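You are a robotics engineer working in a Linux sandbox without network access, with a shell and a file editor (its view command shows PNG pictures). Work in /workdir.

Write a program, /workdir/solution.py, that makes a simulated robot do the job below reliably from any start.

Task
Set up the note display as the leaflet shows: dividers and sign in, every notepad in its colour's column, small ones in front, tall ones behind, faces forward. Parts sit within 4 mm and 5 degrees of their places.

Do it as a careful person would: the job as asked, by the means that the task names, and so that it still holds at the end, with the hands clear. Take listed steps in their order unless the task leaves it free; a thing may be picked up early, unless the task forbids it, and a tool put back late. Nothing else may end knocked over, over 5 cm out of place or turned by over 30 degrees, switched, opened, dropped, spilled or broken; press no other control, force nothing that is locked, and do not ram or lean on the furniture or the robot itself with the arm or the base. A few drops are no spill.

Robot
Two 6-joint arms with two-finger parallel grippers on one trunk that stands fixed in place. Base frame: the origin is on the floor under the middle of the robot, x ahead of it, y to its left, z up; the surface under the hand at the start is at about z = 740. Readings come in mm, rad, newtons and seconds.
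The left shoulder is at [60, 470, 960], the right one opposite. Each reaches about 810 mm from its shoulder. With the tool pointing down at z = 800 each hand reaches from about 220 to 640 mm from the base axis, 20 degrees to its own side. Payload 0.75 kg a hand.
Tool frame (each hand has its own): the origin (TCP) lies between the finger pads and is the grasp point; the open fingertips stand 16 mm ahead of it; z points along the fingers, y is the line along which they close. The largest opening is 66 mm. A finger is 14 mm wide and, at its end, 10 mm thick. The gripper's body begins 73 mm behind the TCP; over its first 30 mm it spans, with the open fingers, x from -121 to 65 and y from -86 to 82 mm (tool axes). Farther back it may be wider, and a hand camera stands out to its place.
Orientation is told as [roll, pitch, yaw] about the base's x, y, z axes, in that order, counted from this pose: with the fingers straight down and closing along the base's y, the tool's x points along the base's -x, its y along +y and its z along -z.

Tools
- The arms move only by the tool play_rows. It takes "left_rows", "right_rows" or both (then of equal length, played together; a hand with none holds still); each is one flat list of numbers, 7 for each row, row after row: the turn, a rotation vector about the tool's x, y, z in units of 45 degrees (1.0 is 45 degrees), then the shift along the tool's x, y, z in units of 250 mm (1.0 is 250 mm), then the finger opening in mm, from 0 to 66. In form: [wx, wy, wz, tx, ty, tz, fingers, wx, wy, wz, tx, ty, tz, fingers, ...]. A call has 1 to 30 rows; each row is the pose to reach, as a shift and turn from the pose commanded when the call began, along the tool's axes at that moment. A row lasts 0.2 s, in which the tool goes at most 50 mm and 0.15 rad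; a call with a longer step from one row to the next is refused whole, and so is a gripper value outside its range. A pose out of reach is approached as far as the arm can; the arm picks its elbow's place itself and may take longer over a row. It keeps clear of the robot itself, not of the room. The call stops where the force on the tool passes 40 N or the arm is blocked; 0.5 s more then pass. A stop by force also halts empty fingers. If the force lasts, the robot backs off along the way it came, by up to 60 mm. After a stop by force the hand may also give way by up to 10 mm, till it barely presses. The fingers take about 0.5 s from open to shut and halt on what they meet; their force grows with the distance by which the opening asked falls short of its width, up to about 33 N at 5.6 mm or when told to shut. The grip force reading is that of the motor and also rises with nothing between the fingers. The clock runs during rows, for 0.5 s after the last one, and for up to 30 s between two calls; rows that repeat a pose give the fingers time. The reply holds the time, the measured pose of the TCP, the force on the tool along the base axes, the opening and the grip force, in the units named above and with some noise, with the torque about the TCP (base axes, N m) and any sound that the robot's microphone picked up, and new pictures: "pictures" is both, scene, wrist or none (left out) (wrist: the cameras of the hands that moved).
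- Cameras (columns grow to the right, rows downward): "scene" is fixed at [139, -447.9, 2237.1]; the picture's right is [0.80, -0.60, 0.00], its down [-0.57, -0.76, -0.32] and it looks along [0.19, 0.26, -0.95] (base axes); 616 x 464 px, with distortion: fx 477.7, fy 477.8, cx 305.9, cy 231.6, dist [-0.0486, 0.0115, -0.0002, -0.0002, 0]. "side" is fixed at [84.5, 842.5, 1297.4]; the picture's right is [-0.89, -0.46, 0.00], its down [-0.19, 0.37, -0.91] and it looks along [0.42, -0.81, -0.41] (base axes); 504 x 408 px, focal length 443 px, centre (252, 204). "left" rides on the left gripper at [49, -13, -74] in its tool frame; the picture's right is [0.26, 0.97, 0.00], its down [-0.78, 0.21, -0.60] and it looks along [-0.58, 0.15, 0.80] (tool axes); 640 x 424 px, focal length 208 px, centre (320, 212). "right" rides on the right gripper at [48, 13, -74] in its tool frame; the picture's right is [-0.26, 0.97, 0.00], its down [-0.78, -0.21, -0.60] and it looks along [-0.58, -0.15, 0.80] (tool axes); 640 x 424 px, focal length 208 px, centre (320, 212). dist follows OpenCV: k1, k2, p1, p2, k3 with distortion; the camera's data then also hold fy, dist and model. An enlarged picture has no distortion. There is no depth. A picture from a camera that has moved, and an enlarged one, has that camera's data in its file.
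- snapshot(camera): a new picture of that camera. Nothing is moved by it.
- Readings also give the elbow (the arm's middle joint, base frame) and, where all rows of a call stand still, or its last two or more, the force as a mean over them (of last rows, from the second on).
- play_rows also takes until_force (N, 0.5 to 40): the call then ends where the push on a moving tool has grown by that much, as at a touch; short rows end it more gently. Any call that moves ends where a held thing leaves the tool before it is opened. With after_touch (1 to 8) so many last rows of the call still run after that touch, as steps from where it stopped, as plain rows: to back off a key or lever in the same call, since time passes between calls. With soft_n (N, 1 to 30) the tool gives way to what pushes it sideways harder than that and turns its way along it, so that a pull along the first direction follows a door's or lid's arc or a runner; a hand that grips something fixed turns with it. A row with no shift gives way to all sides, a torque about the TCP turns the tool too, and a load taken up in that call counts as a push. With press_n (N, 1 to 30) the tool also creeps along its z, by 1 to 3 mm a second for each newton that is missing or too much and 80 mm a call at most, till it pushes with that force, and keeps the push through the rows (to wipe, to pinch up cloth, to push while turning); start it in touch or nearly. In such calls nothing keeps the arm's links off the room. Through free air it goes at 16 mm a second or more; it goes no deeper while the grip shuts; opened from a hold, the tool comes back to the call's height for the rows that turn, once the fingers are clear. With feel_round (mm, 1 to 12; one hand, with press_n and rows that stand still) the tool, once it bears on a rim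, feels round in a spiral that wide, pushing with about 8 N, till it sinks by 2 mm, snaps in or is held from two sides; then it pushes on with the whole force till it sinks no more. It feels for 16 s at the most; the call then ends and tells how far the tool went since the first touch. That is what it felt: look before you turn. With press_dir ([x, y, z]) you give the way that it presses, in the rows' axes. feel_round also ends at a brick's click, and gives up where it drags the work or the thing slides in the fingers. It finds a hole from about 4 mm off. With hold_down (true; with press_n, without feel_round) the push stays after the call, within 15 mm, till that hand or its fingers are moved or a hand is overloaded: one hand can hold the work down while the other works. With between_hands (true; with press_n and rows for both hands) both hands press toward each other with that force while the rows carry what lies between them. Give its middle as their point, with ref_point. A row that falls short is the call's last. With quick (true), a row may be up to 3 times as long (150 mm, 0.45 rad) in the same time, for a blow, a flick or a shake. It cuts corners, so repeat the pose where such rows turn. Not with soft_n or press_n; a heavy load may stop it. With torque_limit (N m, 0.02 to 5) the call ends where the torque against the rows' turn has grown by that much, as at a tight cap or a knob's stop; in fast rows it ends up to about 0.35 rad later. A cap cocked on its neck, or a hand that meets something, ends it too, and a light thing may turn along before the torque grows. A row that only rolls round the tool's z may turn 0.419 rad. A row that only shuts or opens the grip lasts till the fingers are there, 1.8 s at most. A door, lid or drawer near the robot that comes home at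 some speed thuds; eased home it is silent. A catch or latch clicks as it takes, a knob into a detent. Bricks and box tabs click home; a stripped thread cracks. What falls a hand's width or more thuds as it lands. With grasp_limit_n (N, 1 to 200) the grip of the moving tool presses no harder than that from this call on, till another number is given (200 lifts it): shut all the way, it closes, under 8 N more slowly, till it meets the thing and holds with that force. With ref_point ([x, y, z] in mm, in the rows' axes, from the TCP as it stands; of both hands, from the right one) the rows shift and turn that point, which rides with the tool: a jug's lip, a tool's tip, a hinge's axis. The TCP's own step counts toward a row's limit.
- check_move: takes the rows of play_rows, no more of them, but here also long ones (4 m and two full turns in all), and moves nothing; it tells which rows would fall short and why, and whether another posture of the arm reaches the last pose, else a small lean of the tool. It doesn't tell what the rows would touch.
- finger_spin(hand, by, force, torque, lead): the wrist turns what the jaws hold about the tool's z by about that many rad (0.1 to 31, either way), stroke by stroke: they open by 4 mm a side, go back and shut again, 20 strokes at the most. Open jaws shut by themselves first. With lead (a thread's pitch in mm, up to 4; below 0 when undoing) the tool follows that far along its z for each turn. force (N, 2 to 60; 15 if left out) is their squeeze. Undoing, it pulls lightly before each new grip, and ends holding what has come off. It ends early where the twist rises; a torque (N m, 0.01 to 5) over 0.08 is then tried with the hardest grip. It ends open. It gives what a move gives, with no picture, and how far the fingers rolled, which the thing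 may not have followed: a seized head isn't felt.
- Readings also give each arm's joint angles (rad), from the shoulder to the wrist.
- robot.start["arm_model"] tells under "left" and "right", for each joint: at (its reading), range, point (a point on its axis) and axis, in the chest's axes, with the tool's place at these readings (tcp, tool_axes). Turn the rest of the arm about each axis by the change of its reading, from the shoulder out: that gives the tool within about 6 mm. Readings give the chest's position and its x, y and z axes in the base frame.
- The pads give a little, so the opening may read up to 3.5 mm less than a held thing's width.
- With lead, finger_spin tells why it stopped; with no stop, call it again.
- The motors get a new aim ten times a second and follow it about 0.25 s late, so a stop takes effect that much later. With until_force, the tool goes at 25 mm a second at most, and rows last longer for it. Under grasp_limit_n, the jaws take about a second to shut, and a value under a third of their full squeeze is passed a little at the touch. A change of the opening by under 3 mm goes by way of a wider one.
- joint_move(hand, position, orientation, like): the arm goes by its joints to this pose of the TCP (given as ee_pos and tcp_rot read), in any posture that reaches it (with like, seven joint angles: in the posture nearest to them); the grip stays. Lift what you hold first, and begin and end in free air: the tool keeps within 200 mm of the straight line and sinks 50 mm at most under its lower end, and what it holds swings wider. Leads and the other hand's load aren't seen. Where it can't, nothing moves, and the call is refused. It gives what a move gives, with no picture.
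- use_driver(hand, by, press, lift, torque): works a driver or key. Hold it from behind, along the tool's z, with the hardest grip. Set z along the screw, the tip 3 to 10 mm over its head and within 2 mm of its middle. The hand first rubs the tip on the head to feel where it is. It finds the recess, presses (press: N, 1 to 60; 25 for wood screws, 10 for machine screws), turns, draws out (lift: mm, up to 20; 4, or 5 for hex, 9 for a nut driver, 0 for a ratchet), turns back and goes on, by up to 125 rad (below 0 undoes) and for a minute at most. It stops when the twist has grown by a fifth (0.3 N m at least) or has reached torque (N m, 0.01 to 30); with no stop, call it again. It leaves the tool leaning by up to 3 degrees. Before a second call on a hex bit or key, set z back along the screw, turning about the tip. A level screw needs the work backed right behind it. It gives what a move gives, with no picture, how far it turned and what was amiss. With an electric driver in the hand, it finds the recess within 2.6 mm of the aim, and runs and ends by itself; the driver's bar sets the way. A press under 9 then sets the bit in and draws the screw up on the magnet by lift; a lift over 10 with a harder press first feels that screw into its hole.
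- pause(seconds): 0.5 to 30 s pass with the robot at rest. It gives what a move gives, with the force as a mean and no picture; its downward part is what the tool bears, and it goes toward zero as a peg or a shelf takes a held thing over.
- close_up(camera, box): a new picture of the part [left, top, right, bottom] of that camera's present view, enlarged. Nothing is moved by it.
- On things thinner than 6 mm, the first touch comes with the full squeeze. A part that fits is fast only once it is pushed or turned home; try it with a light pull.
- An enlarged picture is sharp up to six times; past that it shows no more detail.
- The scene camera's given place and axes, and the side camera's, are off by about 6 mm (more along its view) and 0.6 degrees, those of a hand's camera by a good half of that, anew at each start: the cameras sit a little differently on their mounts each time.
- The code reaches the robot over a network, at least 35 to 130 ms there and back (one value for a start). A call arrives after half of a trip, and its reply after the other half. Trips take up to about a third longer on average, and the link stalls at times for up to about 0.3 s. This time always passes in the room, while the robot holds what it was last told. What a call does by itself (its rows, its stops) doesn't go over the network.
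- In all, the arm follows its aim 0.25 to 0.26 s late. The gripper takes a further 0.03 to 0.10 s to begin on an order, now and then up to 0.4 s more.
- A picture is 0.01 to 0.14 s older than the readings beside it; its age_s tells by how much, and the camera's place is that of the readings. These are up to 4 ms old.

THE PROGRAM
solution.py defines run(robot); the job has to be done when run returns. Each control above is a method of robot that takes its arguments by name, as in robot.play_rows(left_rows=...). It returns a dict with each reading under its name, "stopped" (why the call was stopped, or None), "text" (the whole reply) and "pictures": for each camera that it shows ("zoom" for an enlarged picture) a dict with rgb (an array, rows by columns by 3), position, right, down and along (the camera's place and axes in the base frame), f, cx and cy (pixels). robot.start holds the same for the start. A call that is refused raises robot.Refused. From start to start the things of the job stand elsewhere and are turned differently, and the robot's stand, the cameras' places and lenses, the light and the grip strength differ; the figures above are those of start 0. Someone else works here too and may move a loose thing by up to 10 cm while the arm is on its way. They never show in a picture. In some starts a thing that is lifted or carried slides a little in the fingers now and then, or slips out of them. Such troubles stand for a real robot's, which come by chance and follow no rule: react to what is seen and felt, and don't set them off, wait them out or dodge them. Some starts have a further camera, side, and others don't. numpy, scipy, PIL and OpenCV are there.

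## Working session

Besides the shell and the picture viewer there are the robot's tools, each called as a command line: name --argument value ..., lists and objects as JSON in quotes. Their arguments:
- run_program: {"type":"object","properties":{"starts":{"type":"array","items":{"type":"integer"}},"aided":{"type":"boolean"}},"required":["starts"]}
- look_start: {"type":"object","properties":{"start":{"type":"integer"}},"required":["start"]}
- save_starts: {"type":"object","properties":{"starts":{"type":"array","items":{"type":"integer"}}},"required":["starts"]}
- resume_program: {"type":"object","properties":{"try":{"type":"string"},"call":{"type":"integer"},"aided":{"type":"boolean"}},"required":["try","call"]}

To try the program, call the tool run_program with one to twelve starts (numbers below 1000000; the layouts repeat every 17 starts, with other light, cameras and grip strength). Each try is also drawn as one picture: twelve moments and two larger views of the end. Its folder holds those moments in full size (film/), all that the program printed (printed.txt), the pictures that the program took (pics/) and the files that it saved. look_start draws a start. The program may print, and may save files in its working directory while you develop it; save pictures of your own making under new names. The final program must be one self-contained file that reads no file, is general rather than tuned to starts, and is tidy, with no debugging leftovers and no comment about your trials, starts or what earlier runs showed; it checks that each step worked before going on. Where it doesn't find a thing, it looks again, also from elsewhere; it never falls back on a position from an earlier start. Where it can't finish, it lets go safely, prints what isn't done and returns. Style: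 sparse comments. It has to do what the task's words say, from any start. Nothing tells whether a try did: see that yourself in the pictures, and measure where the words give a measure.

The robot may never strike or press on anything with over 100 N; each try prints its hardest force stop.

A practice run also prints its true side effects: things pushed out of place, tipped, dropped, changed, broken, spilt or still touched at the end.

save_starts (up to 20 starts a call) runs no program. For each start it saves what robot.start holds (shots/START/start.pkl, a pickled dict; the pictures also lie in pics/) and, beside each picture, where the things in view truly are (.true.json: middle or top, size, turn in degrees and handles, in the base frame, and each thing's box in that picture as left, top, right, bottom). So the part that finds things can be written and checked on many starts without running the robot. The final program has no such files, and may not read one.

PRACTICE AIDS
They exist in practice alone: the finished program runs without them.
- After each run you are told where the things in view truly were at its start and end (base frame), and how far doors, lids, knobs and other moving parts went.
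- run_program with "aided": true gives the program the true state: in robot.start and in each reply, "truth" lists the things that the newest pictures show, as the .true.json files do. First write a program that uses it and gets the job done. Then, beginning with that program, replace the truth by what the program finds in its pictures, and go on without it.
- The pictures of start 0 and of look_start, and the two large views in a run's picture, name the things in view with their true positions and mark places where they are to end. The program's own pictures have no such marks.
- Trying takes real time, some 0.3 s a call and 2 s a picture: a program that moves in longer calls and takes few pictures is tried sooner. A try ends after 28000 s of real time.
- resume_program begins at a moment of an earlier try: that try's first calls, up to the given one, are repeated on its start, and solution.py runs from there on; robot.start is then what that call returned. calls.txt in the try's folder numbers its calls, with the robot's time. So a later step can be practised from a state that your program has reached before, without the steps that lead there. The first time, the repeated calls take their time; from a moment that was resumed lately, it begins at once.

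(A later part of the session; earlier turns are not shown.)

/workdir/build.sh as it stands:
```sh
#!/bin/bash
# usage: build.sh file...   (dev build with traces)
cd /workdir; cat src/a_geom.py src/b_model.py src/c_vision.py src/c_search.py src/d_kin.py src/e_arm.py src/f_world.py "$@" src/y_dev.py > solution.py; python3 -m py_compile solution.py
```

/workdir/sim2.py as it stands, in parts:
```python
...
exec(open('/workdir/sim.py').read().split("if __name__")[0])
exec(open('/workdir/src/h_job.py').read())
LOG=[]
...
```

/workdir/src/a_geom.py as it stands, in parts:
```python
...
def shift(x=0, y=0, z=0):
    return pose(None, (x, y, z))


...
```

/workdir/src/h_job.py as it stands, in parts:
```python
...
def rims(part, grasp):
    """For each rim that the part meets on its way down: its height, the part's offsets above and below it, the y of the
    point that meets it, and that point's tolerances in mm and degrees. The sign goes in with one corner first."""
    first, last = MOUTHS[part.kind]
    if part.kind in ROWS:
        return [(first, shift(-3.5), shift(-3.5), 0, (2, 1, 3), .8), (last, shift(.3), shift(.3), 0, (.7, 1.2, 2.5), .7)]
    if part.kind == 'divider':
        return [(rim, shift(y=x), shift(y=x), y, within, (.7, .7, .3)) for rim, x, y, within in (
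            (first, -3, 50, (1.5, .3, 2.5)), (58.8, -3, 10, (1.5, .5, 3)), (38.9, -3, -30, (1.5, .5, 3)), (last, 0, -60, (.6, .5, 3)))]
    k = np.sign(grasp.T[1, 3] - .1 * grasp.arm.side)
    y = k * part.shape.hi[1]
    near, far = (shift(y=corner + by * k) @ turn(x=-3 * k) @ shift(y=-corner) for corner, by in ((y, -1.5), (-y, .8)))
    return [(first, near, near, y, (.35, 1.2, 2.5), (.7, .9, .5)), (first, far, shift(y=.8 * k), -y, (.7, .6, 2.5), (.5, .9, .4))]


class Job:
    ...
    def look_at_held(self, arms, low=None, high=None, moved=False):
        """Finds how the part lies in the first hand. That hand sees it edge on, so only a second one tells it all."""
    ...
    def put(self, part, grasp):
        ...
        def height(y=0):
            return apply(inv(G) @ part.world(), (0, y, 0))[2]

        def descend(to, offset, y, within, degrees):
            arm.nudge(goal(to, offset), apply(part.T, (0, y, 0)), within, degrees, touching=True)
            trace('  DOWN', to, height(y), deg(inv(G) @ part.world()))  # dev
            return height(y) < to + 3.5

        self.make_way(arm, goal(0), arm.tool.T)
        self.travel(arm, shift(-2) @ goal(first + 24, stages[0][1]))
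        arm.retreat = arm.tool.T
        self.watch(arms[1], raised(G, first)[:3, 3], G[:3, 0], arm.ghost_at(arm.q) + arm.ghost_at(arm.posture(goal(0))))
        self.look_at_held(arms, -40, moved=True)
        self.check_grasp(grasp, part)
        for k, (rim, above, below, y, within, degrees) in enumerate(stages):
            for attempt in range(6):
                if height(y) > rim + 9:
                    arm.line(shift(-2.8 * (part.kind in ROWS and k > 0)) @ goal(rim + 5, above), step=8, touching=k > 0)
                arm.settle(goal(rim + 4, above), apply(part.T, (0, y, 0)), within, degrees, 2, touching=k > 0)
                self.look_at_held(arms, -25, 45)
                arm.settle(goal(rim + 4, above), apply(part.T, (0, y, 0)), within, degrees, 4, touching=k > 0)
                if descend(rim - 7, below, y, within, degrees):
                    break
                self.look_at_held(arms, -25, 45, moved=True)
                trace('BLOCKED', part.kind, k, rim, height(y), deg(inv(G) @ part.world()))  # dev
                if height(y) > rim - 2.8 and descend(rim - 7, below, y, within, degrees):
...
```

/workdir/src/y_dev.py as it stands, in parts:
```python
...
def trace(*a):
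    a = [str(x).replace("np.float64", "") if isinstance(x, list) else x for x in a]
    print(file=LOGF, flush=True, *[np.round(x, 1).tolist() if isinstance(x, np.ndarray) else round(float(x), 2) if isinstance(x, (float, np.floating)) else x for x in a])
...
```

```bash
cd /workdir; python3 - <<'E'
def sub(f,a,b,n=1):
    s=open(f).read(); assert s.count(a)>=1,(f,a); open(f,'w').write(s.replace(a,b) if n==0 else s.replace(a,b,n))
f='src/h_job.py'
sub(f,"""    \"\"\"For each rim that the part meets on its way down: its height, the part's offsets above and below it, the y of the
    point that meets it, and that point's tolerances in mm and degrees. The sign goes in with one corner first.\"\"\"""",
"""    \"\"\"For each rim that the part meets on its way down: its height, the part's offset there, the y of the point that
    meets it, and that point's tolerances in mm and degrees. The sign goes in with one corner first.\"\"\"""")
sub(f,"[(first, shift(-3.5), shift(-3.5), 0, (2, 1, 3), .8), (last, shift(.3), shift(.3), 0,","[(first, shift(-3.5), 0, (2, 1, 3), .8), (last, shift(.3), 0,")
sub(f,"(rim, shift(y=x), shift(y=x), y,","(rim, shift(y=x), y,")
sub(f,"((y, -1.5), (-y, .8)))","((y, -1.5), (-y, .4)))")
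sub(f,"[(first, near, near, y, (.35, 1.2, 2.5), (.7, .9, .5)), (first, far, shift(y=.8 * k), -y, (.7, .6, 2.5), (.5, .9, .4))]","[(first, near, y, (.35, 1.2, 2.5), (.7, .9, .5)), (first, far, -y, (.5, .7, 2.5), (.7, .9, .5))]")
sub(f,"(rim, above, below, y, within, degrees)","(rim, offset, y, within, degrees)")
s=open(f).read()
s=s.replace(", above)",", offset)").replace(", below, y,",", offset, y,")
s=s.replace("""                if height(y) > rim - 2.8 and descend(rim - 7, offset, y, within, degrees):
                    self.look_at_held(arms, -25, 45, moved=True)
                    trace('SLID IN', height(y))  # dev
                if height(y) < rim - 2.8:
                    break
""","""                if height(y) > rim - 3:
                    descend(rim - 7, offset, y, within, degrees)
                    if height(y) < rim - 3:
                        self.look_at_held(arms, -25, 45, moved=True)
                        trace('SLID IN', height(y))  # dev
                if height(y) < rim - 3:
                    break
""")
open(f,'w').write(s)
E
./build.sh src/g_plan.py src/h_job.py; python3 chk.py; cat > ev.sh <<'E'
#!/bin/bash
# usage: ev.sh run  -> events of each try
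for d in runs/$1_start*; do echo "== $d $(grep -c BLOCKED $d/trace.txt) blocked ($(grep BLOCKED $d/trace.txt | awk '{print $2 $3}' | sort | uniq -c | awk '{printf "%s:%s ",$2,$1}')) $(grep clock $d/trace.txt | tail -1) min review $(awk '/^CHECK/{c=1} c' $d/trace.txt | grep review | grep -oE ' 0\.[0-9]+ [0-9.]+ [[a]' | sort | head -1)"; grep -E '^(TROUBLE|FOUND|MISSED|STOPPED|rack)' $d/trace.txt | sed 's/ notepad//; s/-0\.0\b/0/g; s/\.0\b//g; s/, / /g; s/[()]//g' | cut -c1-130 | head -${2:-12}; done
E
chmod +x ev.sh
```

```text
unused globals {'T00', 'run', 'pad_shape'}
unused methods {'__str__', '__getattr__'}
unread attrs {'source'}
```

run_program --starts '[26,27,28,29,30,31,32,33]'

```text
start 26: the program ran to its end; ended at 1246 s after 1231 calls; force stops 0; side effects: none; picture: runs/022_start26/film.png
truly, at the start (base frame, mm): small bagged notepad middle [343.0, 175.0, 784.0], turned -88.0 degrees; small bagged notepad middle [383.0, 176.0, 784.0], turned -88.0 degrees; square bagged notepad middle [423.0, 178.0, 796.0], turned -88.0 degrees; square bagged notepad middle [463.0, 179.0, 796.0], turned -88.0 degrees; tall bagged notepad middle [503.0, 181.0, 812.0], turned -88.0 degrees; tall bagged notepad middle [543.0, 182.0, 812.0], turned -88.0 degrees; small bagged notepad middle [388.0, -347.0, 784.0], turned -88.0 degrees; small bagged notepad middle [428.0, -346.0, 784.0], turned -88.0 degrees; square bagged notepad middle [468.0, -344.0, 796.0], turned -88.0 degrees; square bagged notepad middle [507.0, -342.0, 796.0], turned -88.0 degrees; tall bagged notepad middle [547.0, -341.0, 812.0], turned -88.0 degrees; tall bagged notepad middle [587.0, -339.0, 812.0], turned -88.0 degrees; display divider middle [555.0, -446.0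, 805.0], turned -78.0 degrees; display divider middle [562.0, -475.0, 805.0], turned -78.0 degrees; display divider middle [568.0, -504.0, 805.0], turned -78.0 degrees; header sign middle [465.0, 317.0, 788.0], turned 10.0 degrees
truly, at the end (base frame, mm): small bagged notepad middle [474.0, -222.0, 788.0], turned -90.0 degrees; small bagged notepad middle [476.0, -48.0, 788.0], turned -90.0 degrees; square bagged notepad middle [515.0, -136.0, 820.0], turned -91.0 degrees; square bagged notepad middle [515.0, 42.0, 820.0], turned -90.0 degrees; tall bagged notepad middle [555.0, -46.0, 856.0], turned -90.0 degrees; tall bagged notepad middle [556.0, -223.0, 856.0], turned -90.0 degrees; small bagged notepad middle [475.0, 42.0, 788.0], turned -90.0 degrees; small bagged notepad middle [476.0, -135.0, 788.0], turned -90.0 degrees; square bagged notepad middle [516.0, -222.0, 820.0], turned -90.0 degrees; square bagged notepad middle [516.0, -45.0, 820.0], turned -90.0 degrees; tall bagged notepad middle [554.0, -135.0, 856.0], turned -91.0 degrees; tall bagged notepad middle [554.0, 40.0, 856.0], turned -90.0 degrees; display divider middle [524.0, -2.0, 809.0], turned -90.0 degrees; display divider middle [524.0, -90.0, 809.0], turned -90.0 degrees; display divider middle [524.0, -178.0, 809.0], turned -90.0 degrees; header sign middle [604.0, -89.0, 937.0], turned -90.0 degrees

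start 27: the program crashed; ended at 1024 s after 984 calls; force stops 0; side effects: none; picture: runs/022_start27/film.png
truly, at the start (base frame, mm): small bagged notepad middle [316.0, 106.0, 784.0], turned -90.0 degrees; small bagged notepad middle [356.0, 106.0, 784.0], turned -90.0 degrees; square bagged notepad middle [396.0, 106.0, 796.0], turned -90.0 degrees; square bagged notepad middle [436.0, 107.0, 796.0], turned -90.0 degrees; tall bagged notepad middle [476.0, 107.0, 812.0], turned -90.0 degrees; tall bagged notepad middle [516.0, 107.0, 812.0], turned -90.0 degrees; small bagged notepad middle [318.0, -391.0, 784.0], turned -95.0 degrees; small bagged notepad middle [358.0, -394.0, 784.0], turned -95.0 degrees; square bagged notepad middle [398.0, -397.0, 796.0], turned -95.0 degrees; square bagged notepad middle [438.0, -401.0, 796.0], turned -95.0 degrees; tall bagged notepad middle [478.0, -404.0, 812.0], turned -95.0 degrees; tall bagged notepad middle [518.0, -407.0, 812.0], turned -95.0 degrees; display divider middle [354.0, -514.0, 805.0], turned -88.0 degrees; display divider middle [355.0, -544.0, 805.0], turned -88.0 degrees; display divider middle [356.0, -574.0, 805.0], turned -88.0 degrees; header sign middle [435.0, 268.0, 788.0], turned -4.0 degrees
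truly, at the end (base frame, mm): small bagged notepad middle [316.0, 106.0, 784.0], turned -90.0 degrees; small bagged notepad middle [369.0, -3.0, 762.0], turned -96.0 degrees; square bagged notepad middle [466.0, -184.0, 820.0], turned -90.0 degrees; square bagged notepad middle [466.0, -8.0, 820.0], turned -90.0 degrees; tall bagged notepad middle [505.0, -95.0, 856.0], turned -90.0 degrees; tall bagged notepad middle [506.0, -272.0, 856.0], turned -90.0 degrees; small bagged notepad middle [426.0, -8.0, 788.0], turned -90.0 degrees; small bagged notepad middle [358.0, -394.0, 784.0], turned -95.0 degrees; square bagged notepad middle [465.0, -272.0, 820.0], turned -90.0 degrees; square bagged notepad middle [466.0, -96.0, 820.0], turned -90.0 degrees; tall bagged notepad middle [504.0, -184.0, 856.0], turned -90.0 degrees; tall bagged notepad middle [506.0, -7.0, 856.0], turned -90.0 degrees; display divider middle [475.0, -52.0, 809.0], turned -90.0 degrees; display divider middle [475.0, -140.0, 809.0], turned -90.0 degrees; display divider middle [474.0, -228.0, 809.0], turned -90.0 degrees; header sign middle [435.0, 268.0, 788.0], turned -4.0 degrees
Traceback (most recent call last):
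  File "solution.py", line 2010, in run
    job.run()
    ~~~~~~~^^
  File "solution.py", line 1998, in run
    self.do(due())
    ~~~~~~~^^^^^^^
  File "solution.py", line 1952, in do
    self.recover(part)
    ~~~~~~~~~~~~^^^^^^
  File "solution.py", line 1926, in recover
    self.seek(part, last)
    ~~~~~~~~~^^^^^^^^^^^^
  File "solution.py", line 1913, in seek
    best = max(best, (world.locate(outline, clues, point, last), part.T), key=lambda b: b[0])
                      ~~~~~~~~~~~~^^^^^^^^^^^^^^^^^^^^^^^^^^^^^
  File "solution.py", line 1256, in locate
    starts = [T for T in part.slots() if norm(apply(T, part.middle) - point) < 90] + outline.poses(clues, self.things(), point)
                                                                                     ~~~~~~~~~~~~~^^^^^^^^^^^^^^^^^^^^^^^^^^^^^
  File "solution.py", line 723, in poses
    order = np.argsort(-rate(turns, places, 7, 3))
                        ~~~~^^^^^^^^^^^^^^^^^^^^^
  File "solution.py", line 719, in rate
    return self.rate(clues, R, places, blur, every)[0] - 200 * sunk.max(1) - 3000 * sunk.mean(1)
           ~~~~~~~~~^^^^^^^^^^^^^^^^^^^^^^^^^^^^^^^
  File "solution.py", line 698, in rate
    maps = np.array([np.pad(cv2.GaussianBlur(m, (0, 0), blur * clue.scale(places.mean(0))), 1) for m in clue.maps])
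                            ~~~~~~~~~~~~~~~~^^^^^^^^^^^^^^^^^^^^^^^^^^^^^^^^^^^^^^^^^^^^^^
cv2.error: OpenCV(4.12.0) /io/opencv/modules/imgproc/src/smooth.dispatch.cpp:293: error: (-215:Assertion failed) ksize.width > 0 && ksize.width % 2 == 1 && ksize.height > 0 && ksize.height % 2 == 1 in function 'createGaussianKernels'

start 28: the program ran to its end; ended at 1282 s after 1247 calls; force stops 0; side effects: none; picture: runs/022_start28/film.png
truly, at the start (base frame, mm): small bagged notepad middle [362.0, 154.0, 784.0], turned -86.0 degrees; small bagged notepad middle [401.0, 156.0, 784.0], turned -86.0 degrees; square bagged notepad middle [441.0, 159.0, 796.0], turned -86.0 degrees; square bagged notepad middle [481.0, 161.0, 796.0], turned -86.0 degrees; tall bagged notepad middle [521.0, 164.0, 812.0], turned -86.0 degrees; tall bagged notepad middle [561.0, 166.0, 812.0], turned -86.0 degrees; small bagged notepad middle [403.0, -347.0, 784.0], turned -87.0 degrees; small bagged notepad middle [443.0, -345.0, 784.0], turned -87.0 degrees; square bagged notepad middle [483.0, -343.0, 796.0], turned -87.0 degrees; square bagged notepad middle [522.0, -341.0, 796.0], turned -87.0 degrees; tall bagged notepad middle [562.0, -339.0, 812.0], turned -87.0 degrees; tall bagged notepad middle [602.0, -337.0, 812.0], turned -87.0 degrees; display divider middle [435.0, -479.0, 805.0], turned -127.0 degrees; display divider middle [416.0, -502.0, 805.0], turned -127.0 degrees; display divider middle [398.0, -526.0, 805.0], turned -127.0 degrees; header sign middle [499.0, 274.0, 788.0], turned 2.0 degrees
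truly, at the end (base frame, mm): small bagged notepad middle [474.0, -222.0, 788.0], turned -90.0 degrees; small bagged notepad middle [476.0, -48.0, 788.0], turned -90.0 degrees; square bagged notepad middle [515.0, -135.0, 820.0], turned -90.0 degrees; square bagged notepad middle [515.0, 43.0, 820.0], turned -90.0 degrees; tall bagged notepad middle [556.0, -45.0, 856.0], turned -90.0 degrees; tall bagged notepad middle [556.0, -223.0, 856.0], turned -90.0 degrees; small bagged notepad middle [475.0, 42.0, 788.0], turned -90.0 degrees; small bagged notepad middle [476.0, -133.0, 788.0], turned -90.0 degrees; square bagged notepad middle [516.0, -220.0, 820.0], turned -90.0 degrees; square bagged notepad middle [515.0, -47.0, 820.0], turned -90.0 degrees; tall bagged notepad middle [555.0, -135.0, 856.0], turned -90.0 degrees; tall bagged notepad middle [554.0, 42.0, 856.0], turned -90.0 degrees; display divider middle [525.0, -2.0, 809.0], turned -90.0 degrees; display divider middle [524.0, -90.0, 809.0], turned -90.0 degrees; display divider middle [524.0, -178.0, 809.0], turned -90.0 degrees; header sign middle [603.0, -91.0, 937.0], turned -90.0 degrees

start 29: the program ran to its end; ended at 1229 s after 1161 calls; force stops 0; side effects: none; picture: runs/022_start29/film.png
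truly, at the start (base frame, mm): small bagged notepad middle [341.0, 117.0, 784.0], turned -91.0 degrees; small bagged notepad middle [381.0, 116.0, 784.0], turned -91.0 degrees; square bagged notepad middle [421.0, 115.0, 796.0], turned -91.0 degrees; square bagged notepad middle [461.0, 114.0, 796.0], turned -91.0 degrees; tall bagged notepad middle [501.0, 113.0, 812.0], turned -91.0 degrees; tall bagged notepad middle [540.0, 113.0, 812.0], turned -91.0 degrees; small bagged notepad middle [421.0, -398.0, 784.0], turned -89.0 degrees; small bagged notepad middle [461.0, -397.0, 784.0], turned -89.0 degrees; square bagged notepad middle [501.0, -396.0, 796.0], turned -89.0 degrees; square bagged notepad middle [541.0, -395.0, 796.0], turned -89.0 degrees; tall bagged notepad middle [581.0, -394.0, 812.0], turned -89.0 degrees; tall bagged notepad middle [621.0, -393.0, 812.0], turned -89.0 degrees; display divider middle [393.0, -492.0, 805.0], turned -94.0 degrees; display divider middle [391.0, -522.0, 805.0], turned -94.0 degrees; display divider middle [389.0, -552.0, 805.0], turned -94.0 degrees; header sign middle [404.0, 251.0, 788.0], turned 0.0 degrees
truly, at the end (base frame, mm): small bagged notepad middle [426.0, -272.0, 788.0], turned -90.0 degrees; small bagged notepad middle [426.0, -96.0, 788.0], turned -90.0 degrees; square bagged notepad middle [466.0, -183.0, 820.0], turned -90.0 degrees; square bagged notepad middle [465.0, -7.0, 820.0], turned -90.0 degrees; tall bagged notepad middle [506.0, -97.0, 856.0], turned -90.0 degrees; tall bagged notepad middle [505.0, -274.0, 856.0], turned -91.0 degrees; small bagged notepad middle [426.0, -10.0, 788.0], turned -90.0 degrees; small bagged notepad middle [426.0, -185.0, 788.0], turned -90.0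 degrees; square bagged notepad middle [466.0, -273.0, 820.0], turned -90.0 degrees; square bagged notepad middle [466.0, -96.0, 820.0], turned -90.0 degrees; tall bagged notepad middle [505.0, -185.0, 856.0], turned -90.0 degrees; tall bagged notepad middle [504.0, -9.0, 856.0], turned -90.0 degrees; display divider middle [475.0, -52.0, 809.0], turned -90.0 degrees; display divider middle [475.0, -140.0, 809.0], turned -90.0 degrees; display divider middle [474.0, -228.0, 809.0], turned -90.0 degrees; header sign middle [551.0, -139.0, 938.0], turned -90.0 degrees

start 30: the program ran to its end; ended at 1057 s after 1076 calls; force stops 0; side effects: none; picture: runs/022_start30/film.png
truly, at the start (base frame, mm): small bagged notepad middle [313.0, 121.0, 784.0], turned -93.0 degrees; small bagged notepad middle [353.0, 119.0, 784.0], turned -93.0 degrees; square bagged notepad middle [393.0, 117.0, 796.0], turned -93.0 degrees; square bagged notepad middle [433.0, 115.0, 796.0], turned -93.0 degrees; tall bagged notepad middle [473.0, 113.0, 812.0], turned -93.0 degrees; tall bagged notepad middle [513.0, 111.0, 812.0], turned -93.0 degrees; small bagged notepad middle [348.0, -392.0, 784.0], turned -93.0 degrees; small bagged notepad middle [388.0, -394.0, 784.0], turned -93.0 degrees; square bagged notepad middle [428.0, -396.0, 796.0], turned -93.0 degrees; square bagged notepad middle [468.0, -398.0, 796.0], turned -93.0 degrees; tall bagged notepad middle [508.0, -401.0, 812.0], turned -93.0 degrees; tall bagged notepad middle [548.0, -403.0, 812.0], turned -93.0 degrees; display divider middle [487.0, -497.0, 805.0], turned -87.0 degrees; display divider middle [489.0, -527.0, 805.0], turned -87.0 degrees; display divider middle [490.0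, -557.0, 805.0], turned -87.0 degrees; header sign middle [487.0, 251.0, 788.0], turned 11.0 degrees
truly, at the end (base frame, mm): small bagged notepad middle [426.0, -272.0, 788.0], turned -90.0 degrees; small bagged notepad middle [426.0, -96.0, 788.0], turned -90.0 degrees; square bagged notepad middle [465.0, -185.0, 820.0], turned -90.0 degrees; square bagged notepad middle [465.0, -9.0, 820.0], turned -90.0 degrees; tall bagged notepad middle [506.0, -97.0, 856.0], turned -90.0 degrees; tall bagged notepad middle [506.0, -274.0, 856.0], turned -91.0 degrees; small bagged notepad middle [426.0, -8.0, 788.0], turned -90.0 degrees; small bagged notepad middle [426.0, -184.0, 788.0], turned -90.0 degrees; square bagged notepad middle [466.0, -271.0, 820.0], turned -90.0 degrees; square bagged notepad middle [466.0, -96.0, 820.0], turned -90.0 degrees; tall bagged notepad middle [504.0, -183.0, 856.0], turned -90.0 degrees; tall bagged notepad middle [504.0, -8.0, 856.0], turned -90.0 degrees; display divider middle [474.0, -52.0, 809.0], turned -90.0 degrees; display divider middle [474.0, -140.0, 809.0], turned -90.0 degrees; display divider middle [473.0, -228.0, 809.0], turned -90.0 degrees; header sign middle [554.0, -139.0, 937.0], turned -90.0 degrees

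start 31: the program crashed; ended at 2098 s after 1705 calls; force stops 13, the hardest at 55 N; side effects: note divider on the floor; picture: runs/022_start31/film.png
truly, at the start (base frame, mm): small bagged notepad middle [412.0, 181.0, 784.0], turned -92.0 degrees; small bagged notepad middle [452.0, 180.0, 784.0], turned -92.0 degrees; square bagged notepad middle [492.0, 178.0, 796.0], turned -92.0 degrees; square bagged notepad middle [532.0, 176.0, 796.0], turned -92.0 degrees; tall bagged notepad middle [572.0, 174.0, 812.0], turned -92.0 degrees; tall bagged notepad middle [612.0, 173.0, 812.0], turned -92.0 degrees; small bagged notepad middle [368.0, -335.0, 784.0], turned -91.0 degrees; small bagged notepad middle [408.0, -335.0, 784.0], turned -91.0 degrees; square bagged notepad middle [448.0, -336.0, 796.0], turned -91.0 degrees; square bagged notepad middle [488.0, -337.0, 796.0], turned -91.0 degrees; tall bagged notepad middle [528.0, -337.0, 812.0], turned -91.0 degrees; tall bagged notepad middle [568.0, -338.0, 812.0], turned -91.0 degrees; display divider middle [535.0, -432.0, 805.0], turned -91.0 degrees; display divider middle [534.0, -462.0, 805.0], turned -91.0 degrees; display divider middle [533.0, -492.0, 805.0], turned -91.0 degrees; header sign middle [487.0, 278.0, 788.0], turned -1.0 degrees
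truly, at the end (base frame, mm): small bagged notepad middle [345.0, 268.0, 784.0], turned -102.0 degrees; small bagged notepad middle [385.0, 261.0, 784.0], turned -101.0 degrees; square bagged notepad middle [417.0, 255.0, 796.0], turned -102.0 degrees; square bagged notepad middle [293.0, -169.0, 779.0], turned 161.0 degrees; tall bagged notepad middle [555.0, -42.0, 856.0], turned -90.0 degrees; tall bagged notepad middle [555.0, -220.0, 856.0], turned -90.0 degrees; small bagged notepad middle [367.0, -335.0, 784.0], turned -90.0 degrees; small bagged notepad middle [408.0, -335.0, 784.0], turned -91.0 degrees; square bagged notepad middle [448.0, -336.0, 796.0], turned -91.0 degrees; square bagged notepad middle [401.0, 93.0, 790.0], turned -91.0 degrees; tall bagged notepad middle [555.0, -130.0, 856.0], turned -90.0 degrees; tall bagged notepad middle [556.0, 45.0, 856.0], turned -90.0 degrees; display divider middle [550.0, -568.0, 2.0], turned 163.0 degrees; display divider middle [525.0, -88.0, 809.0], turned -90.0 degrees; display divider middle [524.0, -176.0, 809.0], turned -90.0 degrees; header sign middle [489.0, 319.0, 788.0], turned -12.0 degrees
ue encountered in matmul
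  T = shift(*target) @ frame @ shift(-distance) @ turn(y=14 - 90) @ pose(DOWN) @ shift(-48, 0, 74)
  r = _umath_linalg.det(a, signature=signature)
Traceback (most recent call last):
  File "solution.py", line 2010, in run
    job.run()
    ~~~~~~~^^
  File "solution.py", line 1998, in run
    self.do(due())
    ~~~~~~~^^^^^^^
  File "solution.py", line 1952, in do
    self.recover(part)
    ~~~~~~~~~~~~^^^^^^
  File "solution.py", line 1926, in recover
    self.seek(part, last)
    ~~~~~~~~~^^^^^^^^^^^^
  File "solution.py", line 1909, in seek
    clues = self.survey_place(point, outline.stuffs)
  File "solution.py", line 1885, in survey_place
    self.watch(arm, point, normal / norm(normal), world.other(arm).bodies)
    ~~~~~~~~~~^^^^^^^^^^^^^^^^^^^^^^^^^^^^^^^^^^^^^^^^^^^^^^^^^^^^^^^^^^^^
  File "solution.py", line 1700, in watch
    self.travel(arm, self.planner.post(arm, target, normal, busy))
                     ~~~~~~~~~~~~~~~~~^^^^^^^^^^^^^^^^^^^^^^^^^^^
  File "solution.py", line 1578, in post
    options.append((cost + norm(gap(arm.tool.T, T) * WEIGHTS) / 2000, len(options), T))
                                ~~~^^^^^^^^^^^^^^^
  File "solution.py", line 828, in gap
    return np.r_[rotvec(B[:3, :3] @ A[:3, :3].T), B[:3, 3] - A[:3, 3]]
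                 ~~~~~~^^^^^^^^^^^^^^^^^^^^^^^^^
  File "solution.py", line 33, in rotvec
    return Rotation.from_matrix(R[:3, :3]).as_rotvec()
           ~~~~~~~~~~~~~~~~~~~~^^^^^^^^^^^
  File "scipy/spatial/transform/_rotation.pyx", line 1159, in scipy.spatial.transform._rotation.Rotation.from_matrix
numpy.linalg.LinAlgError: SVD did not converge

start 32: the program ran to its end; ended at 1443 s after 1304 calls; force stops 0; side effects: none; picture: runs/022_start32/film.png
truly, at the start (base frame, mm): small bagged notepad middle [356.0, 165.0, 784.0], turned -91.0 degrees; small bagged notepad middle [396.0, 164.0, 784.0], turned -91.0 degrees; square bagged notepad middle [436.0, 163.0, 796.0], turned -91.0 degrees; square bagged notepad middle [476.0, 162.0, 796.0], turned -91.0 degrees; tall bagged notepad middle [516.0, 161.0, 812.0], turned -91.0 degrees; tall bagged notepad middle [556.0, 160.0, 812.0], turned -91.0 degrees; small bagged notepad middle [401.0, -357.0, 784.0], turned -88.0 degrees; small bagged notepad middle [441.0, -356.0, 784.0], turned -88.0 degrees; square bagged notepad middle [481.0, -355.0, 796.0], turned -88.0 degrees; square bagged notepad middle [521.0, -353.0, 796.0], turned -88.0 degrees; tall bagged notepad middle [561.0, -352.0, 812.0], turned -88.0 degrees; tall bagged notepad middle [601.0, -351.0, 812.0], turned -88.0 degrees; display divider middle [514.0, -454.0, 805.0], turned -78.0 degrees; display divider middle [520.0, -483.0, 805.0], turned -78.0 degrees; display divider middle [527.0, -512.0, 805.0], turned -78.0 degrees; header sign middle [534.0, 322.0, 788.0], turned 3.0 degrees
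truly, at the end (base frame, mm): small bagged notepad middle [475.0, -222.0, 788.0], turned -90.0 degrees; small bagged notepad middle [476.0, -45.0, 788.0], turned -90.0 degrees; square bagged notepad middle [364.0, 276.0, 745.0], turned -116.0 degrees; square bagged notepad middle [516.0, 42.0, 820.0], turned -90.0 degrees; tall bagged notepad middle [556.0, -46.0, 856.0], turned -90.0 degrees; tall bagged notepad middle [556.0, -222.0, 856.0], turned -90.0 degrees; small bagged notepad middle [474.0, 42.0, 788.0], turned -89.0 degrees; small bagged notepad middle [476.0, -134.0, 788.0], turned -90.0 degrees; square bagged notepad middle [515.0, -224.0, 820.0], turned -90.0 degrees; square bagged notepad middle [516.0, -45.0, 820.0], turned -90.0 degrees; tall bagged notepad middle [554.0, -134.0, 856.0], turned -90.0 degrees; tall bagged notepad middle [555.0, 43.0, 856.0], turned -90.0 degrees; display divider middle [525.0, -2.0, 809.0], turned -90.0 degrees; display divider middle [525.0, -90.0, 809.0], turned -90.0 degrees; display divider middle [524.0, -178.0, 809.0], turned -90.0 degrees; header sign middle [604.0, -91.0, 938.0], turned -90.0 degrees
Not done: the green square notepad (no grasp found for the green square notepad)

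start 33: the program ran to its end; ended at 1258 s after 1152 calls; force stops 0; side effects: none; picture: runs/022_start33/film.png
truly, at the start (base frame, mm): small bagged notepad middle [375.0, 177.0, 784.0], turned -89.0 degrees; small bagged notepad middle [415.0, 178.0, 784.0], turned -89.0 degrees; square bagged notepad middle [455.0, 179.0, 796.0], turned -89.0 degrees; square bagged notepad middle [495.0, 179.0, 796.0], turned -89.0 degrees; tall bagged notepad middle [535.0, 180.0, 812.0], turned -89.0 degrees; tall bagged notepad middle [575.0, 181.0, 812.0], turned -89.0 degrees; small bagged notepad middle [368.0, -356.0, 784.0], turned -86.0 degrees; small bagged notepad middle [407.0, -353.0, 784.0], turned -86.0 degrees; square bagged notepad middle [447.0, -350.0, 796.0], turned -86.0 degrees; square bagged notepad middle [487.0, -347.0, 796.0], turned -86.0 degrees; tall bagged notepad middle [527.0, -345.0, 812.0], turned -86.0 degrees; tall bagged notepad middle [567.0, -342.0, 812.0], turned -86.0 degrees; display divider middle [612.0, -496.0, 805.0], turned -128.0 degrees; display divider middle [594.0, -520.0, 805.0], turned -128.0 degrees; display divider middle [575.0, -544.0, 805.0], turned -128.0 degrees; header sign middle [504.0, 328.0, 788.0], turned 9.0 degrees
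truly, at the end (base frame, mm): small bagged notepad middle [474.0, -223.0, 788.0], turned -90.0 degrees; small bagged notepad middle [476.0, -48.0, 788.0], turned -90.0 degrees; square bagged notepad middle [516.0, -134.0, 820.0], turned -90.0 degrees; square bagged notepad middle [516.0, 43.0, 820.0], turned -90.0 degrees; tall bagged notepad middle [556.0, -45.0, 856.0], turned -90.0 degrees; tall bagged notepad middle [556.0, -222.0, 856.0], turned -90.0 degrees; small bagged notepad middle [476.0, 42.0, 788.0], turned -89.0 degrees; small bagged notepad middle [476.0, -135.0, 788.0], turned -90.0 degrees; square bagged notepad middle [516.0, -223.0, 820.0], turned -90.0 degrees; square bagged notepad middle [516.0, -46.0, 820.0], turned -90.0 degrees; tall bagged notepad middle [555.0, -134.0, 856.0], turned -90.0 degrees; tall bagged notepad middle [554.0, 43.0, 856.0], turned -90.0 degrees; display divider middle [523.0, -2.0, 809.0], turned -90.0 degrees; display divider middle [524.0, -90.0, 809.0], turned -90.0 degrees; display divider middle [524.0, -178.0, 809.0], turned -90.0 degrees; header sign middle [603.0, -91.0, 937.0], turned -90.0 degrees
```

```bash
cd /workdir; ls; ls runs | tail -20; wc -l src/*.py; cat ev.sh tr.sh build.sh
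```

```text
D.pkl
G.pkl
G2.pkl
__pycache__
ba2.py
build.sh
chk.py
dev.py
dr.py
dr2.py
ev.sh
mont.py
pics
plt.py
rec006.pkl
rp.py
runs
shots
sim.py
sim2.py
solution.py
src
src_v1
src_v2
src_v3
start0
tr.sh
v
vw.py
019_start2
019_start3
019_start4
019_start6
020_start1
020_start4
020_start5
020_start6
020_start7
020_start8
021_start4
021_start6
022_start26
022_start27
022_start28
022_start29
022_start30
022_start31
022_start32
022_start33
   178 src/a_geom.py
    73 src/b_model.py
    29 src/b_model_param.py
   131 src/c_search.py
   355 src/c_vision.py
    96 src/d_kin.py
   264 src/e_arm.py
   275 src/f_world.py
   270 src/g_plan.py
   375 src/h_job.py
    64 src/t_drop.py
   205 src/t_scan.py
     6 src/t_short.py
    46 src/t_test1.py
    32 src/t_test2.py
    41 src/x_base.py
    60 src/y_dev.py
  2500 total
#!/bin/bash
# usage: ev.sh run  -> events of each try
for d in runs/$1_start*; do echo "== $d $(grep -c BLOCKED $d/trace.txt) blocked ($(grep BLOCKED $d/trace.txt | awk '{print $2 $3}' | sort | uniq -c | awk '{printf "%s:%s ",$2,$1}')) $(grep clock $d/trace.txt | tail -1) min review $(awk '/^CHECK/{c=1} c' $d/trace.txt | grep review | grep -oE ' 0\.[0-9]+ [0-9.]+ [[a]' | sort | head -1)"; grep -E '^(TROUBLE|FOUND|MISSED|STOPPED|rack)' $d/trace.txt | sed 's/ notepad//; s/-0\.0\b/0/g; s/\.0\b//g; s/, / /g; s/[()]//g' | cut -c1-130 | head -${2:-12}; done
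#!/bin/bash
# usage: tr.sh run start [tail lines]
tail -n ${3:-30} runs/$1_start$2/trace.txt | sed 's/ flip False//g; s/ notepad//; s/-0\.0\b/0/g; s/\b0\.0\b/0/g; s/\.0\b//g; s/\b0\./\./g; s/, / /g; s/[()]//g; s/'"'"'//g' | cut -c1-${4:-170}
#!/bin/bash
# usage: build.sh file...   (dev build with traces)
cd /workdir; cat src/a_geom.py src/b_model.py src/c_vision.py src/c_search.py src/d_kin.py src/e_arm.py src/f_world.py "$@" src/y_dev.py > solution.py; python3 -m py_compile solution.py
```

```bash
cd /workdir; cat src/a_geom.py src/b_model.py
```

```text
"""Sets up the note display: dividers, tall, square and small notepads, then the sign.

Lengths are in mm. Every thing is a set of convex solids; their edges are fitted to the pictures, which
gives the true place of a hand, of what it holds and of the slot that this goes into.
"""
import itertools
import math

import cv2
import numpy as np
from scipy.linalg import block_diag, cho_factor, cho_solve
from scipy.spatial import ConvexHull
from scipy.spatial.transform import Rotation

# ---------------------------------------------------------------- poses

DEG = np.pi / 180
UP = np.array([0., 0., 1.])
norm = np.linalg.norm


def rot(v):
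    angle = math.hypot(*v) + 1e-12
    x, y, z = (float(k) / angle for k in v)
    s, c = math.sin(angle), math.cos(angle)
    t = 1 - c
    return np.array([[t * x * x + c, t * x * y - s * z, t * x * z + s * y],
                     [t * x * y + s * z, t * y * y + c, t * y * z - s * x],
                     [t * x * z - s * y, t * y * z + s * x, t * z * z + c]])


def rotvec(R):
    return Rotation.from_matrix(R[:3, :3]).as_rotvec()


def pose(R=None, p=(0, 0, 0)):
    T = np.eye(4)
    if R is not None:
        T[:3, :3] = R
    T[:3, 3] = p
    return T


def shift(x=0, y=0, z=0):
    return pose(None, (x, y, z))


def turn(x=0, y=0, z=0):
    return pose(rot(np.array([x, y, z]) * DEG))


def inv(T):
    return pose(T[:3, :3].T, -T[:3, :3].T @ T[:3, 3])


def twist(v):
    return pose(rot(v[:3]), v[3:])


def untwist(T):
    return np.r_[rotvec(T), T[:3, 3]]


def apply(T, points):
    return np.asarray(points, float) @ T[:3, :3].T + T[:3, 3]


def blend(A, B, s):
    return A @ twist(untwist(inv(A) @ B) * s)


def spread(degrees, mm, about=(0, 0, 0)):
    """The standard deviations of a pose as a matrix with one column for each way in which it is free."""
    s = np.r_[np.broadcast_to(degrees, 3) * DEG, np.broadcast_to(mm, 3)]
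    L = np.eye(6)
    L[3:, :3] = np.cross(np.eye(3), about)
    return (L * s)[:, s > 0]


def widened(A, B):
    return np.linalg.cholesky(A @ A.T + B @ B.T)


def aimed(z, y, p):
    z = z / norm(z)
    x = np.cross(y, z) / norm(np.cross(y, z))
    return pose(np.c_[x, np.cross(z, x), z], p)


def raised(T, height):
    return shift(z=height) @ T


# ---------------------------------------------------------------- solids

class Solid:
    def __init__(self, points, stuff, drawn=True):
        self.points, self.stuff, self.drawn = np.array(points, float), stuff, drawn
        planes = []
        for e in ConvexHull(self.points).equations:
            if not any(np.abs(e - p).max() < 1e-4 for p in planes):
                planes.append(e)
        self.planes = np.array(planes)
        on = np.abs(self.points @ self.planes[:, :3].T + self.planes[:, 3]) < 1e-4
        self.edges = []
        for i, j in itertools.combinations(range(len(on)), 2):
            both = self.planes[on[i] & on[j], :3]
            if len(both) >= 2 and both[0] @ both[1] < 0.995:
                self.edges.append((i, j, both[0], both[1]))


def box(x, y, z, stuff, drawn=True):
    return Solid(list(itertools.product(x, y, z)), stuff, drawn)


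class Shape:
    """Solids, with points along their edges."""

    def __init__(self, solids, step=1.5):
        self.solids = solids
        most = max(len(s.planes) for s in solids)
        self.planes = np.array([np.resize(s.planes, (most, 4)) for s in solids])
        rows = []
        for k, s in enumerate(solids):
            for i, j, a, b in s.edges:
                d = s.points[j] - s.points[i]
                n = max(2, int(norm(d) / step))
                for t in (np.arange(n) + .5) / n:
                    rows.append(np.r_[s.points[i] + t * d, d / n, a, b, k, i, j, t])
        rows = np.array(rows)
        self.at, self.step, self.side_a, self.side_b = np.split(rows[:, :12], 4, axis=1)
        self.owner = rows[:, 12].astype(int)
        self.source = rows[:, 13:]
        self.drawn = np.array([s.drawn for s in solids])[self.owner]
        corners = np.vstack([s.points for s in solids])
        self.lo, self.hi = corners.min(0), corners.max(0)
        self.probes = np.vstack([corners, self.at[::4]])


class Node:
    """A frame, fixed to its parent, that may carry a shape."""

    def __init__(self, T, parent=None, shape=None):
        self.T, self.parent, self.shape = T, parent, shape
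        self.colour = None

    def world(self):
        return self.T if self.parent is None else self.parent.world() @ self.T

    def under(self, other):
        return self is other or (self.parent is not None and self.parent.under(other))

    def attach(self, parent):
        T = self.world()
        self.parent, self.T = parent, T if parent is None else inv(parent.world()) @ T


def bounds(nodes):
    """The bodies' poses, and the middles and half sizes of upright boxes round them."""
    W = np.array([node.world() for node in nodes])
    lo, hi = np.array([(node.shape.lo, node.shape.hi) for node in nodes]).transpose(1, 0, 2)[..., None]
    return W, (W[:, :3, :3] @ (lo + hi))[..., 0] / 2 + W[:, :3, 3], (np.abs(W[:, :3, :3]) @ (hi - lo))[..., 0] / 2


def clearance(these, those, far=25.):
    """The least distance between two sets of bodies, up to far."""
    (A, middle_a, half_a), (B, middle_b, half_b) = bounds(these), bounds(those)
    apart = (np.abs(middle_a[:, None] - middle_b) - half_a[:, None] - half_b).max(2)
    for i, j in zip(*np.unravel_index(np.argsort(apart, None), apart.shape)):
        if apart[i, j] > max(far, 0):
            break
        for one, other, T in ((these[i], those[j], inv(B[j]) @ A[i]), (those[j], these[i], inv(A[i]) @ B[j])):
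            p, shape = apply(T, one.shape.probes), other.shape
            p = p[np.maximum(shape.lo - p, p - shape.hi).max(1) < far]
            if len(p):
                depths = (shape.planes.reshape(-1, 4) @ np.vstack([p.T, np.ones(len(p))])).reshape(len(shape.planes), -1, len(p))
                far = min(far, depths.max(1).min())
    return far


# ---------------------------------------------------------------- the things
# A part's frame: origin in the middle of its lower edge, x through it (its face looks along -x), z up.

TABLE = 740.
PITCH = 88.1
ROWS = {'tall': (29.8, 50.), 'square': (-10.2, 30.), 'small': (-50.2, 10.)}
# The top of the paper, and x and z of the header card's lower and upper edge.
BLOCKS = {'tall': 101.6, 'square': 76.7, 'small': 51.7}
HEADERS = {'tall': ((5.1, 103.8), (5.1, 132.1)), 'square': ((1, 79), (2.6, 100.2)), 'small': ((1, 54.1), (2.6, 75.3))}
# The heights above its place at which a part's lower edge meets the first and the last rim on its way down.
MOUTHS = {'tall': (70, 19), 'square': (70, 19), 'small': (60, 19.3), 'divider': (83.4, 21.5), 'sign': (17.3, 17.3)}
COLOURS = ('yellow', 'blue', 'green', 'pink')


def display_shape():
    inner, outer = 173.2, 179.4
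    solids = [box((-76, -69.7), (-outer, outer), (0, 31.7), 'case'), box((68, 74.3), (-outer, outer), (0, 172.1), 'case'),
              box((-69.7, 68), (-inner, inner), (0, 10.2), 'floor'), box((79.9, 85), (-106.8, 106.8), (144.2, 172.1), 'case'),
              box((-76.3, -76), (-inner, inner), (5, 28.7), 'label', False)]
    wall = ((-69.7, 0), (-69.7, 39.5), (20.4, 91.4), (68, 107), (68, 0))
    for k in (-1, 1):
        solids.append(Solid([(x, k * y, z) for x, z in wall for y in (inner, outer)], 'case'))
        solids.append(box((74.3, 79.9), (k * 101, k * 106.8), (144.2, 172.1), 'case'))
    for c in range(4):
        y = (inner - c * PITCH, inner - c * PITCH - 82.1)
        for x, h in (((-69.7, -56.8), 29.3), ((-43.7, -16.8), 49.1), ((-3.7, 23.2), 69), ((36.3, 68), 93.6)):
            solids.append(box(x, y, (10.2, h), 'case'))
        solids += [box((-16.8, -3.7), y, (10.2, 29.8), 'floor'), box((23.2, 36.3), y, (10.2, 49.9), 'floor')]
    return Shape(solids)


def pad_shape(kind):
    return Shape([box((-4.55, 4.55), (-38, 38), (1, BLOCKS[kind]), 'paper'),
                  Solid([(x + d, y, z) for x, z in HEADERS[kind] for d in (-.2, .2) for y in (-39.7, 39.7)], 'white'),
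                  box((4.55, 4.6), (-38, 38), (.2 * BLOCKS[kind], BLOCKS[kind]), 'white', False)])


def finger_shape(k):
    blade = [(x, k * y, 16) for x in (-5, 5) for y in (-.1, 1.7)] + [(x, k * y, -36) for x in (-23, 16) for y in (5, 27)]
    root = [(x, k * y, z) for z, xs, ys in ((-34, (-25, 20), (3.5, 26)), (-45, (-31, 27), (4, 29)), (-74, (-31, 28), (6, 29)))
            for x in xs for y in ys]
    return Shape([Solid(blade, 'finger'), Solid(root, 'mask', False)])


SHAPES = {kind: pad_shape(kind) for kind in ROWS}
SHAPES.update({
    'display': display_shape(),
    'divider': Shape([Solid([(x, y, z) for x in (-2.4, 2.4) for y, z in
                             ((-68.2, 0), (-68.2, 45.1), (11.1, 104.1), (67.6, 116.7), (67.6, 0))], 'white')]),
    'sign': Shape([box((-2, 2), (-99.6, 99.6), (0, 84.2), 'white'), box((-2.1, -2), (-99.6, 99.6), (0, 84.2), 'print', False)]),
    'pad rack': Shape([box((-117.9, 122.2), (-47.9, 47.9), (0, 23.3), 'rack')]
                      + [box((x - 7, x + 7), (-41.6, 41.6), (22.3, 23.35), 'hole') for x in range(-100, 101, 40)]),
    'divider rack': Shape([box((-42.9, 42.9), (-76, 79), (0, 21), 'rack')]),
    'sign rack': Shape([box((-24.9, 24.9), (-109.9, 109.9), (0, 19.3), 'rack')]),
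})

STAND = Shape([box((-200, 190), (-600, 600), (700, 835), 'mask')], 40.)
LINK = Shape([box((-38, 38), (-38, 38), (-20, 320), 'mask', False)], 8.)

# The table top, the wall and the leaflet, in the display's frame.
ROOM = [Shape([solid], 40.) for solid in (
    box((-225, 450), (-540, 900), (-30, 0), 'wood'), box((-600, 450), (-600, -545), (0, 700), 'mask'),
    Solid([(x, y, z) for x, z in ((130, 0), (280, 330), (320, 0)) for y in (170, 740)], 'mask'))]


def hand_shape(side):
    """The gripper's body in the tool frame: rail, motor, wrist, the large block with its bracket and the camera."""
    return Shape([box(x, y, z, 'mask', False) for x, y, z in (
        ((-22, 17), (-77, 77), (-99, -74)), ((-39, 28), (-40, 40), (-130, -92)), ((-35, 35), (-32, 32), (-225, -130)),
        ((-122, -69), (-27, 27), (-135, -85)), ((-69, -39), (-22, 22), (-125, -92)),
        ((37, 63), (side * 13 - 10, side * 13 + 10), (-87, -61)))])
```

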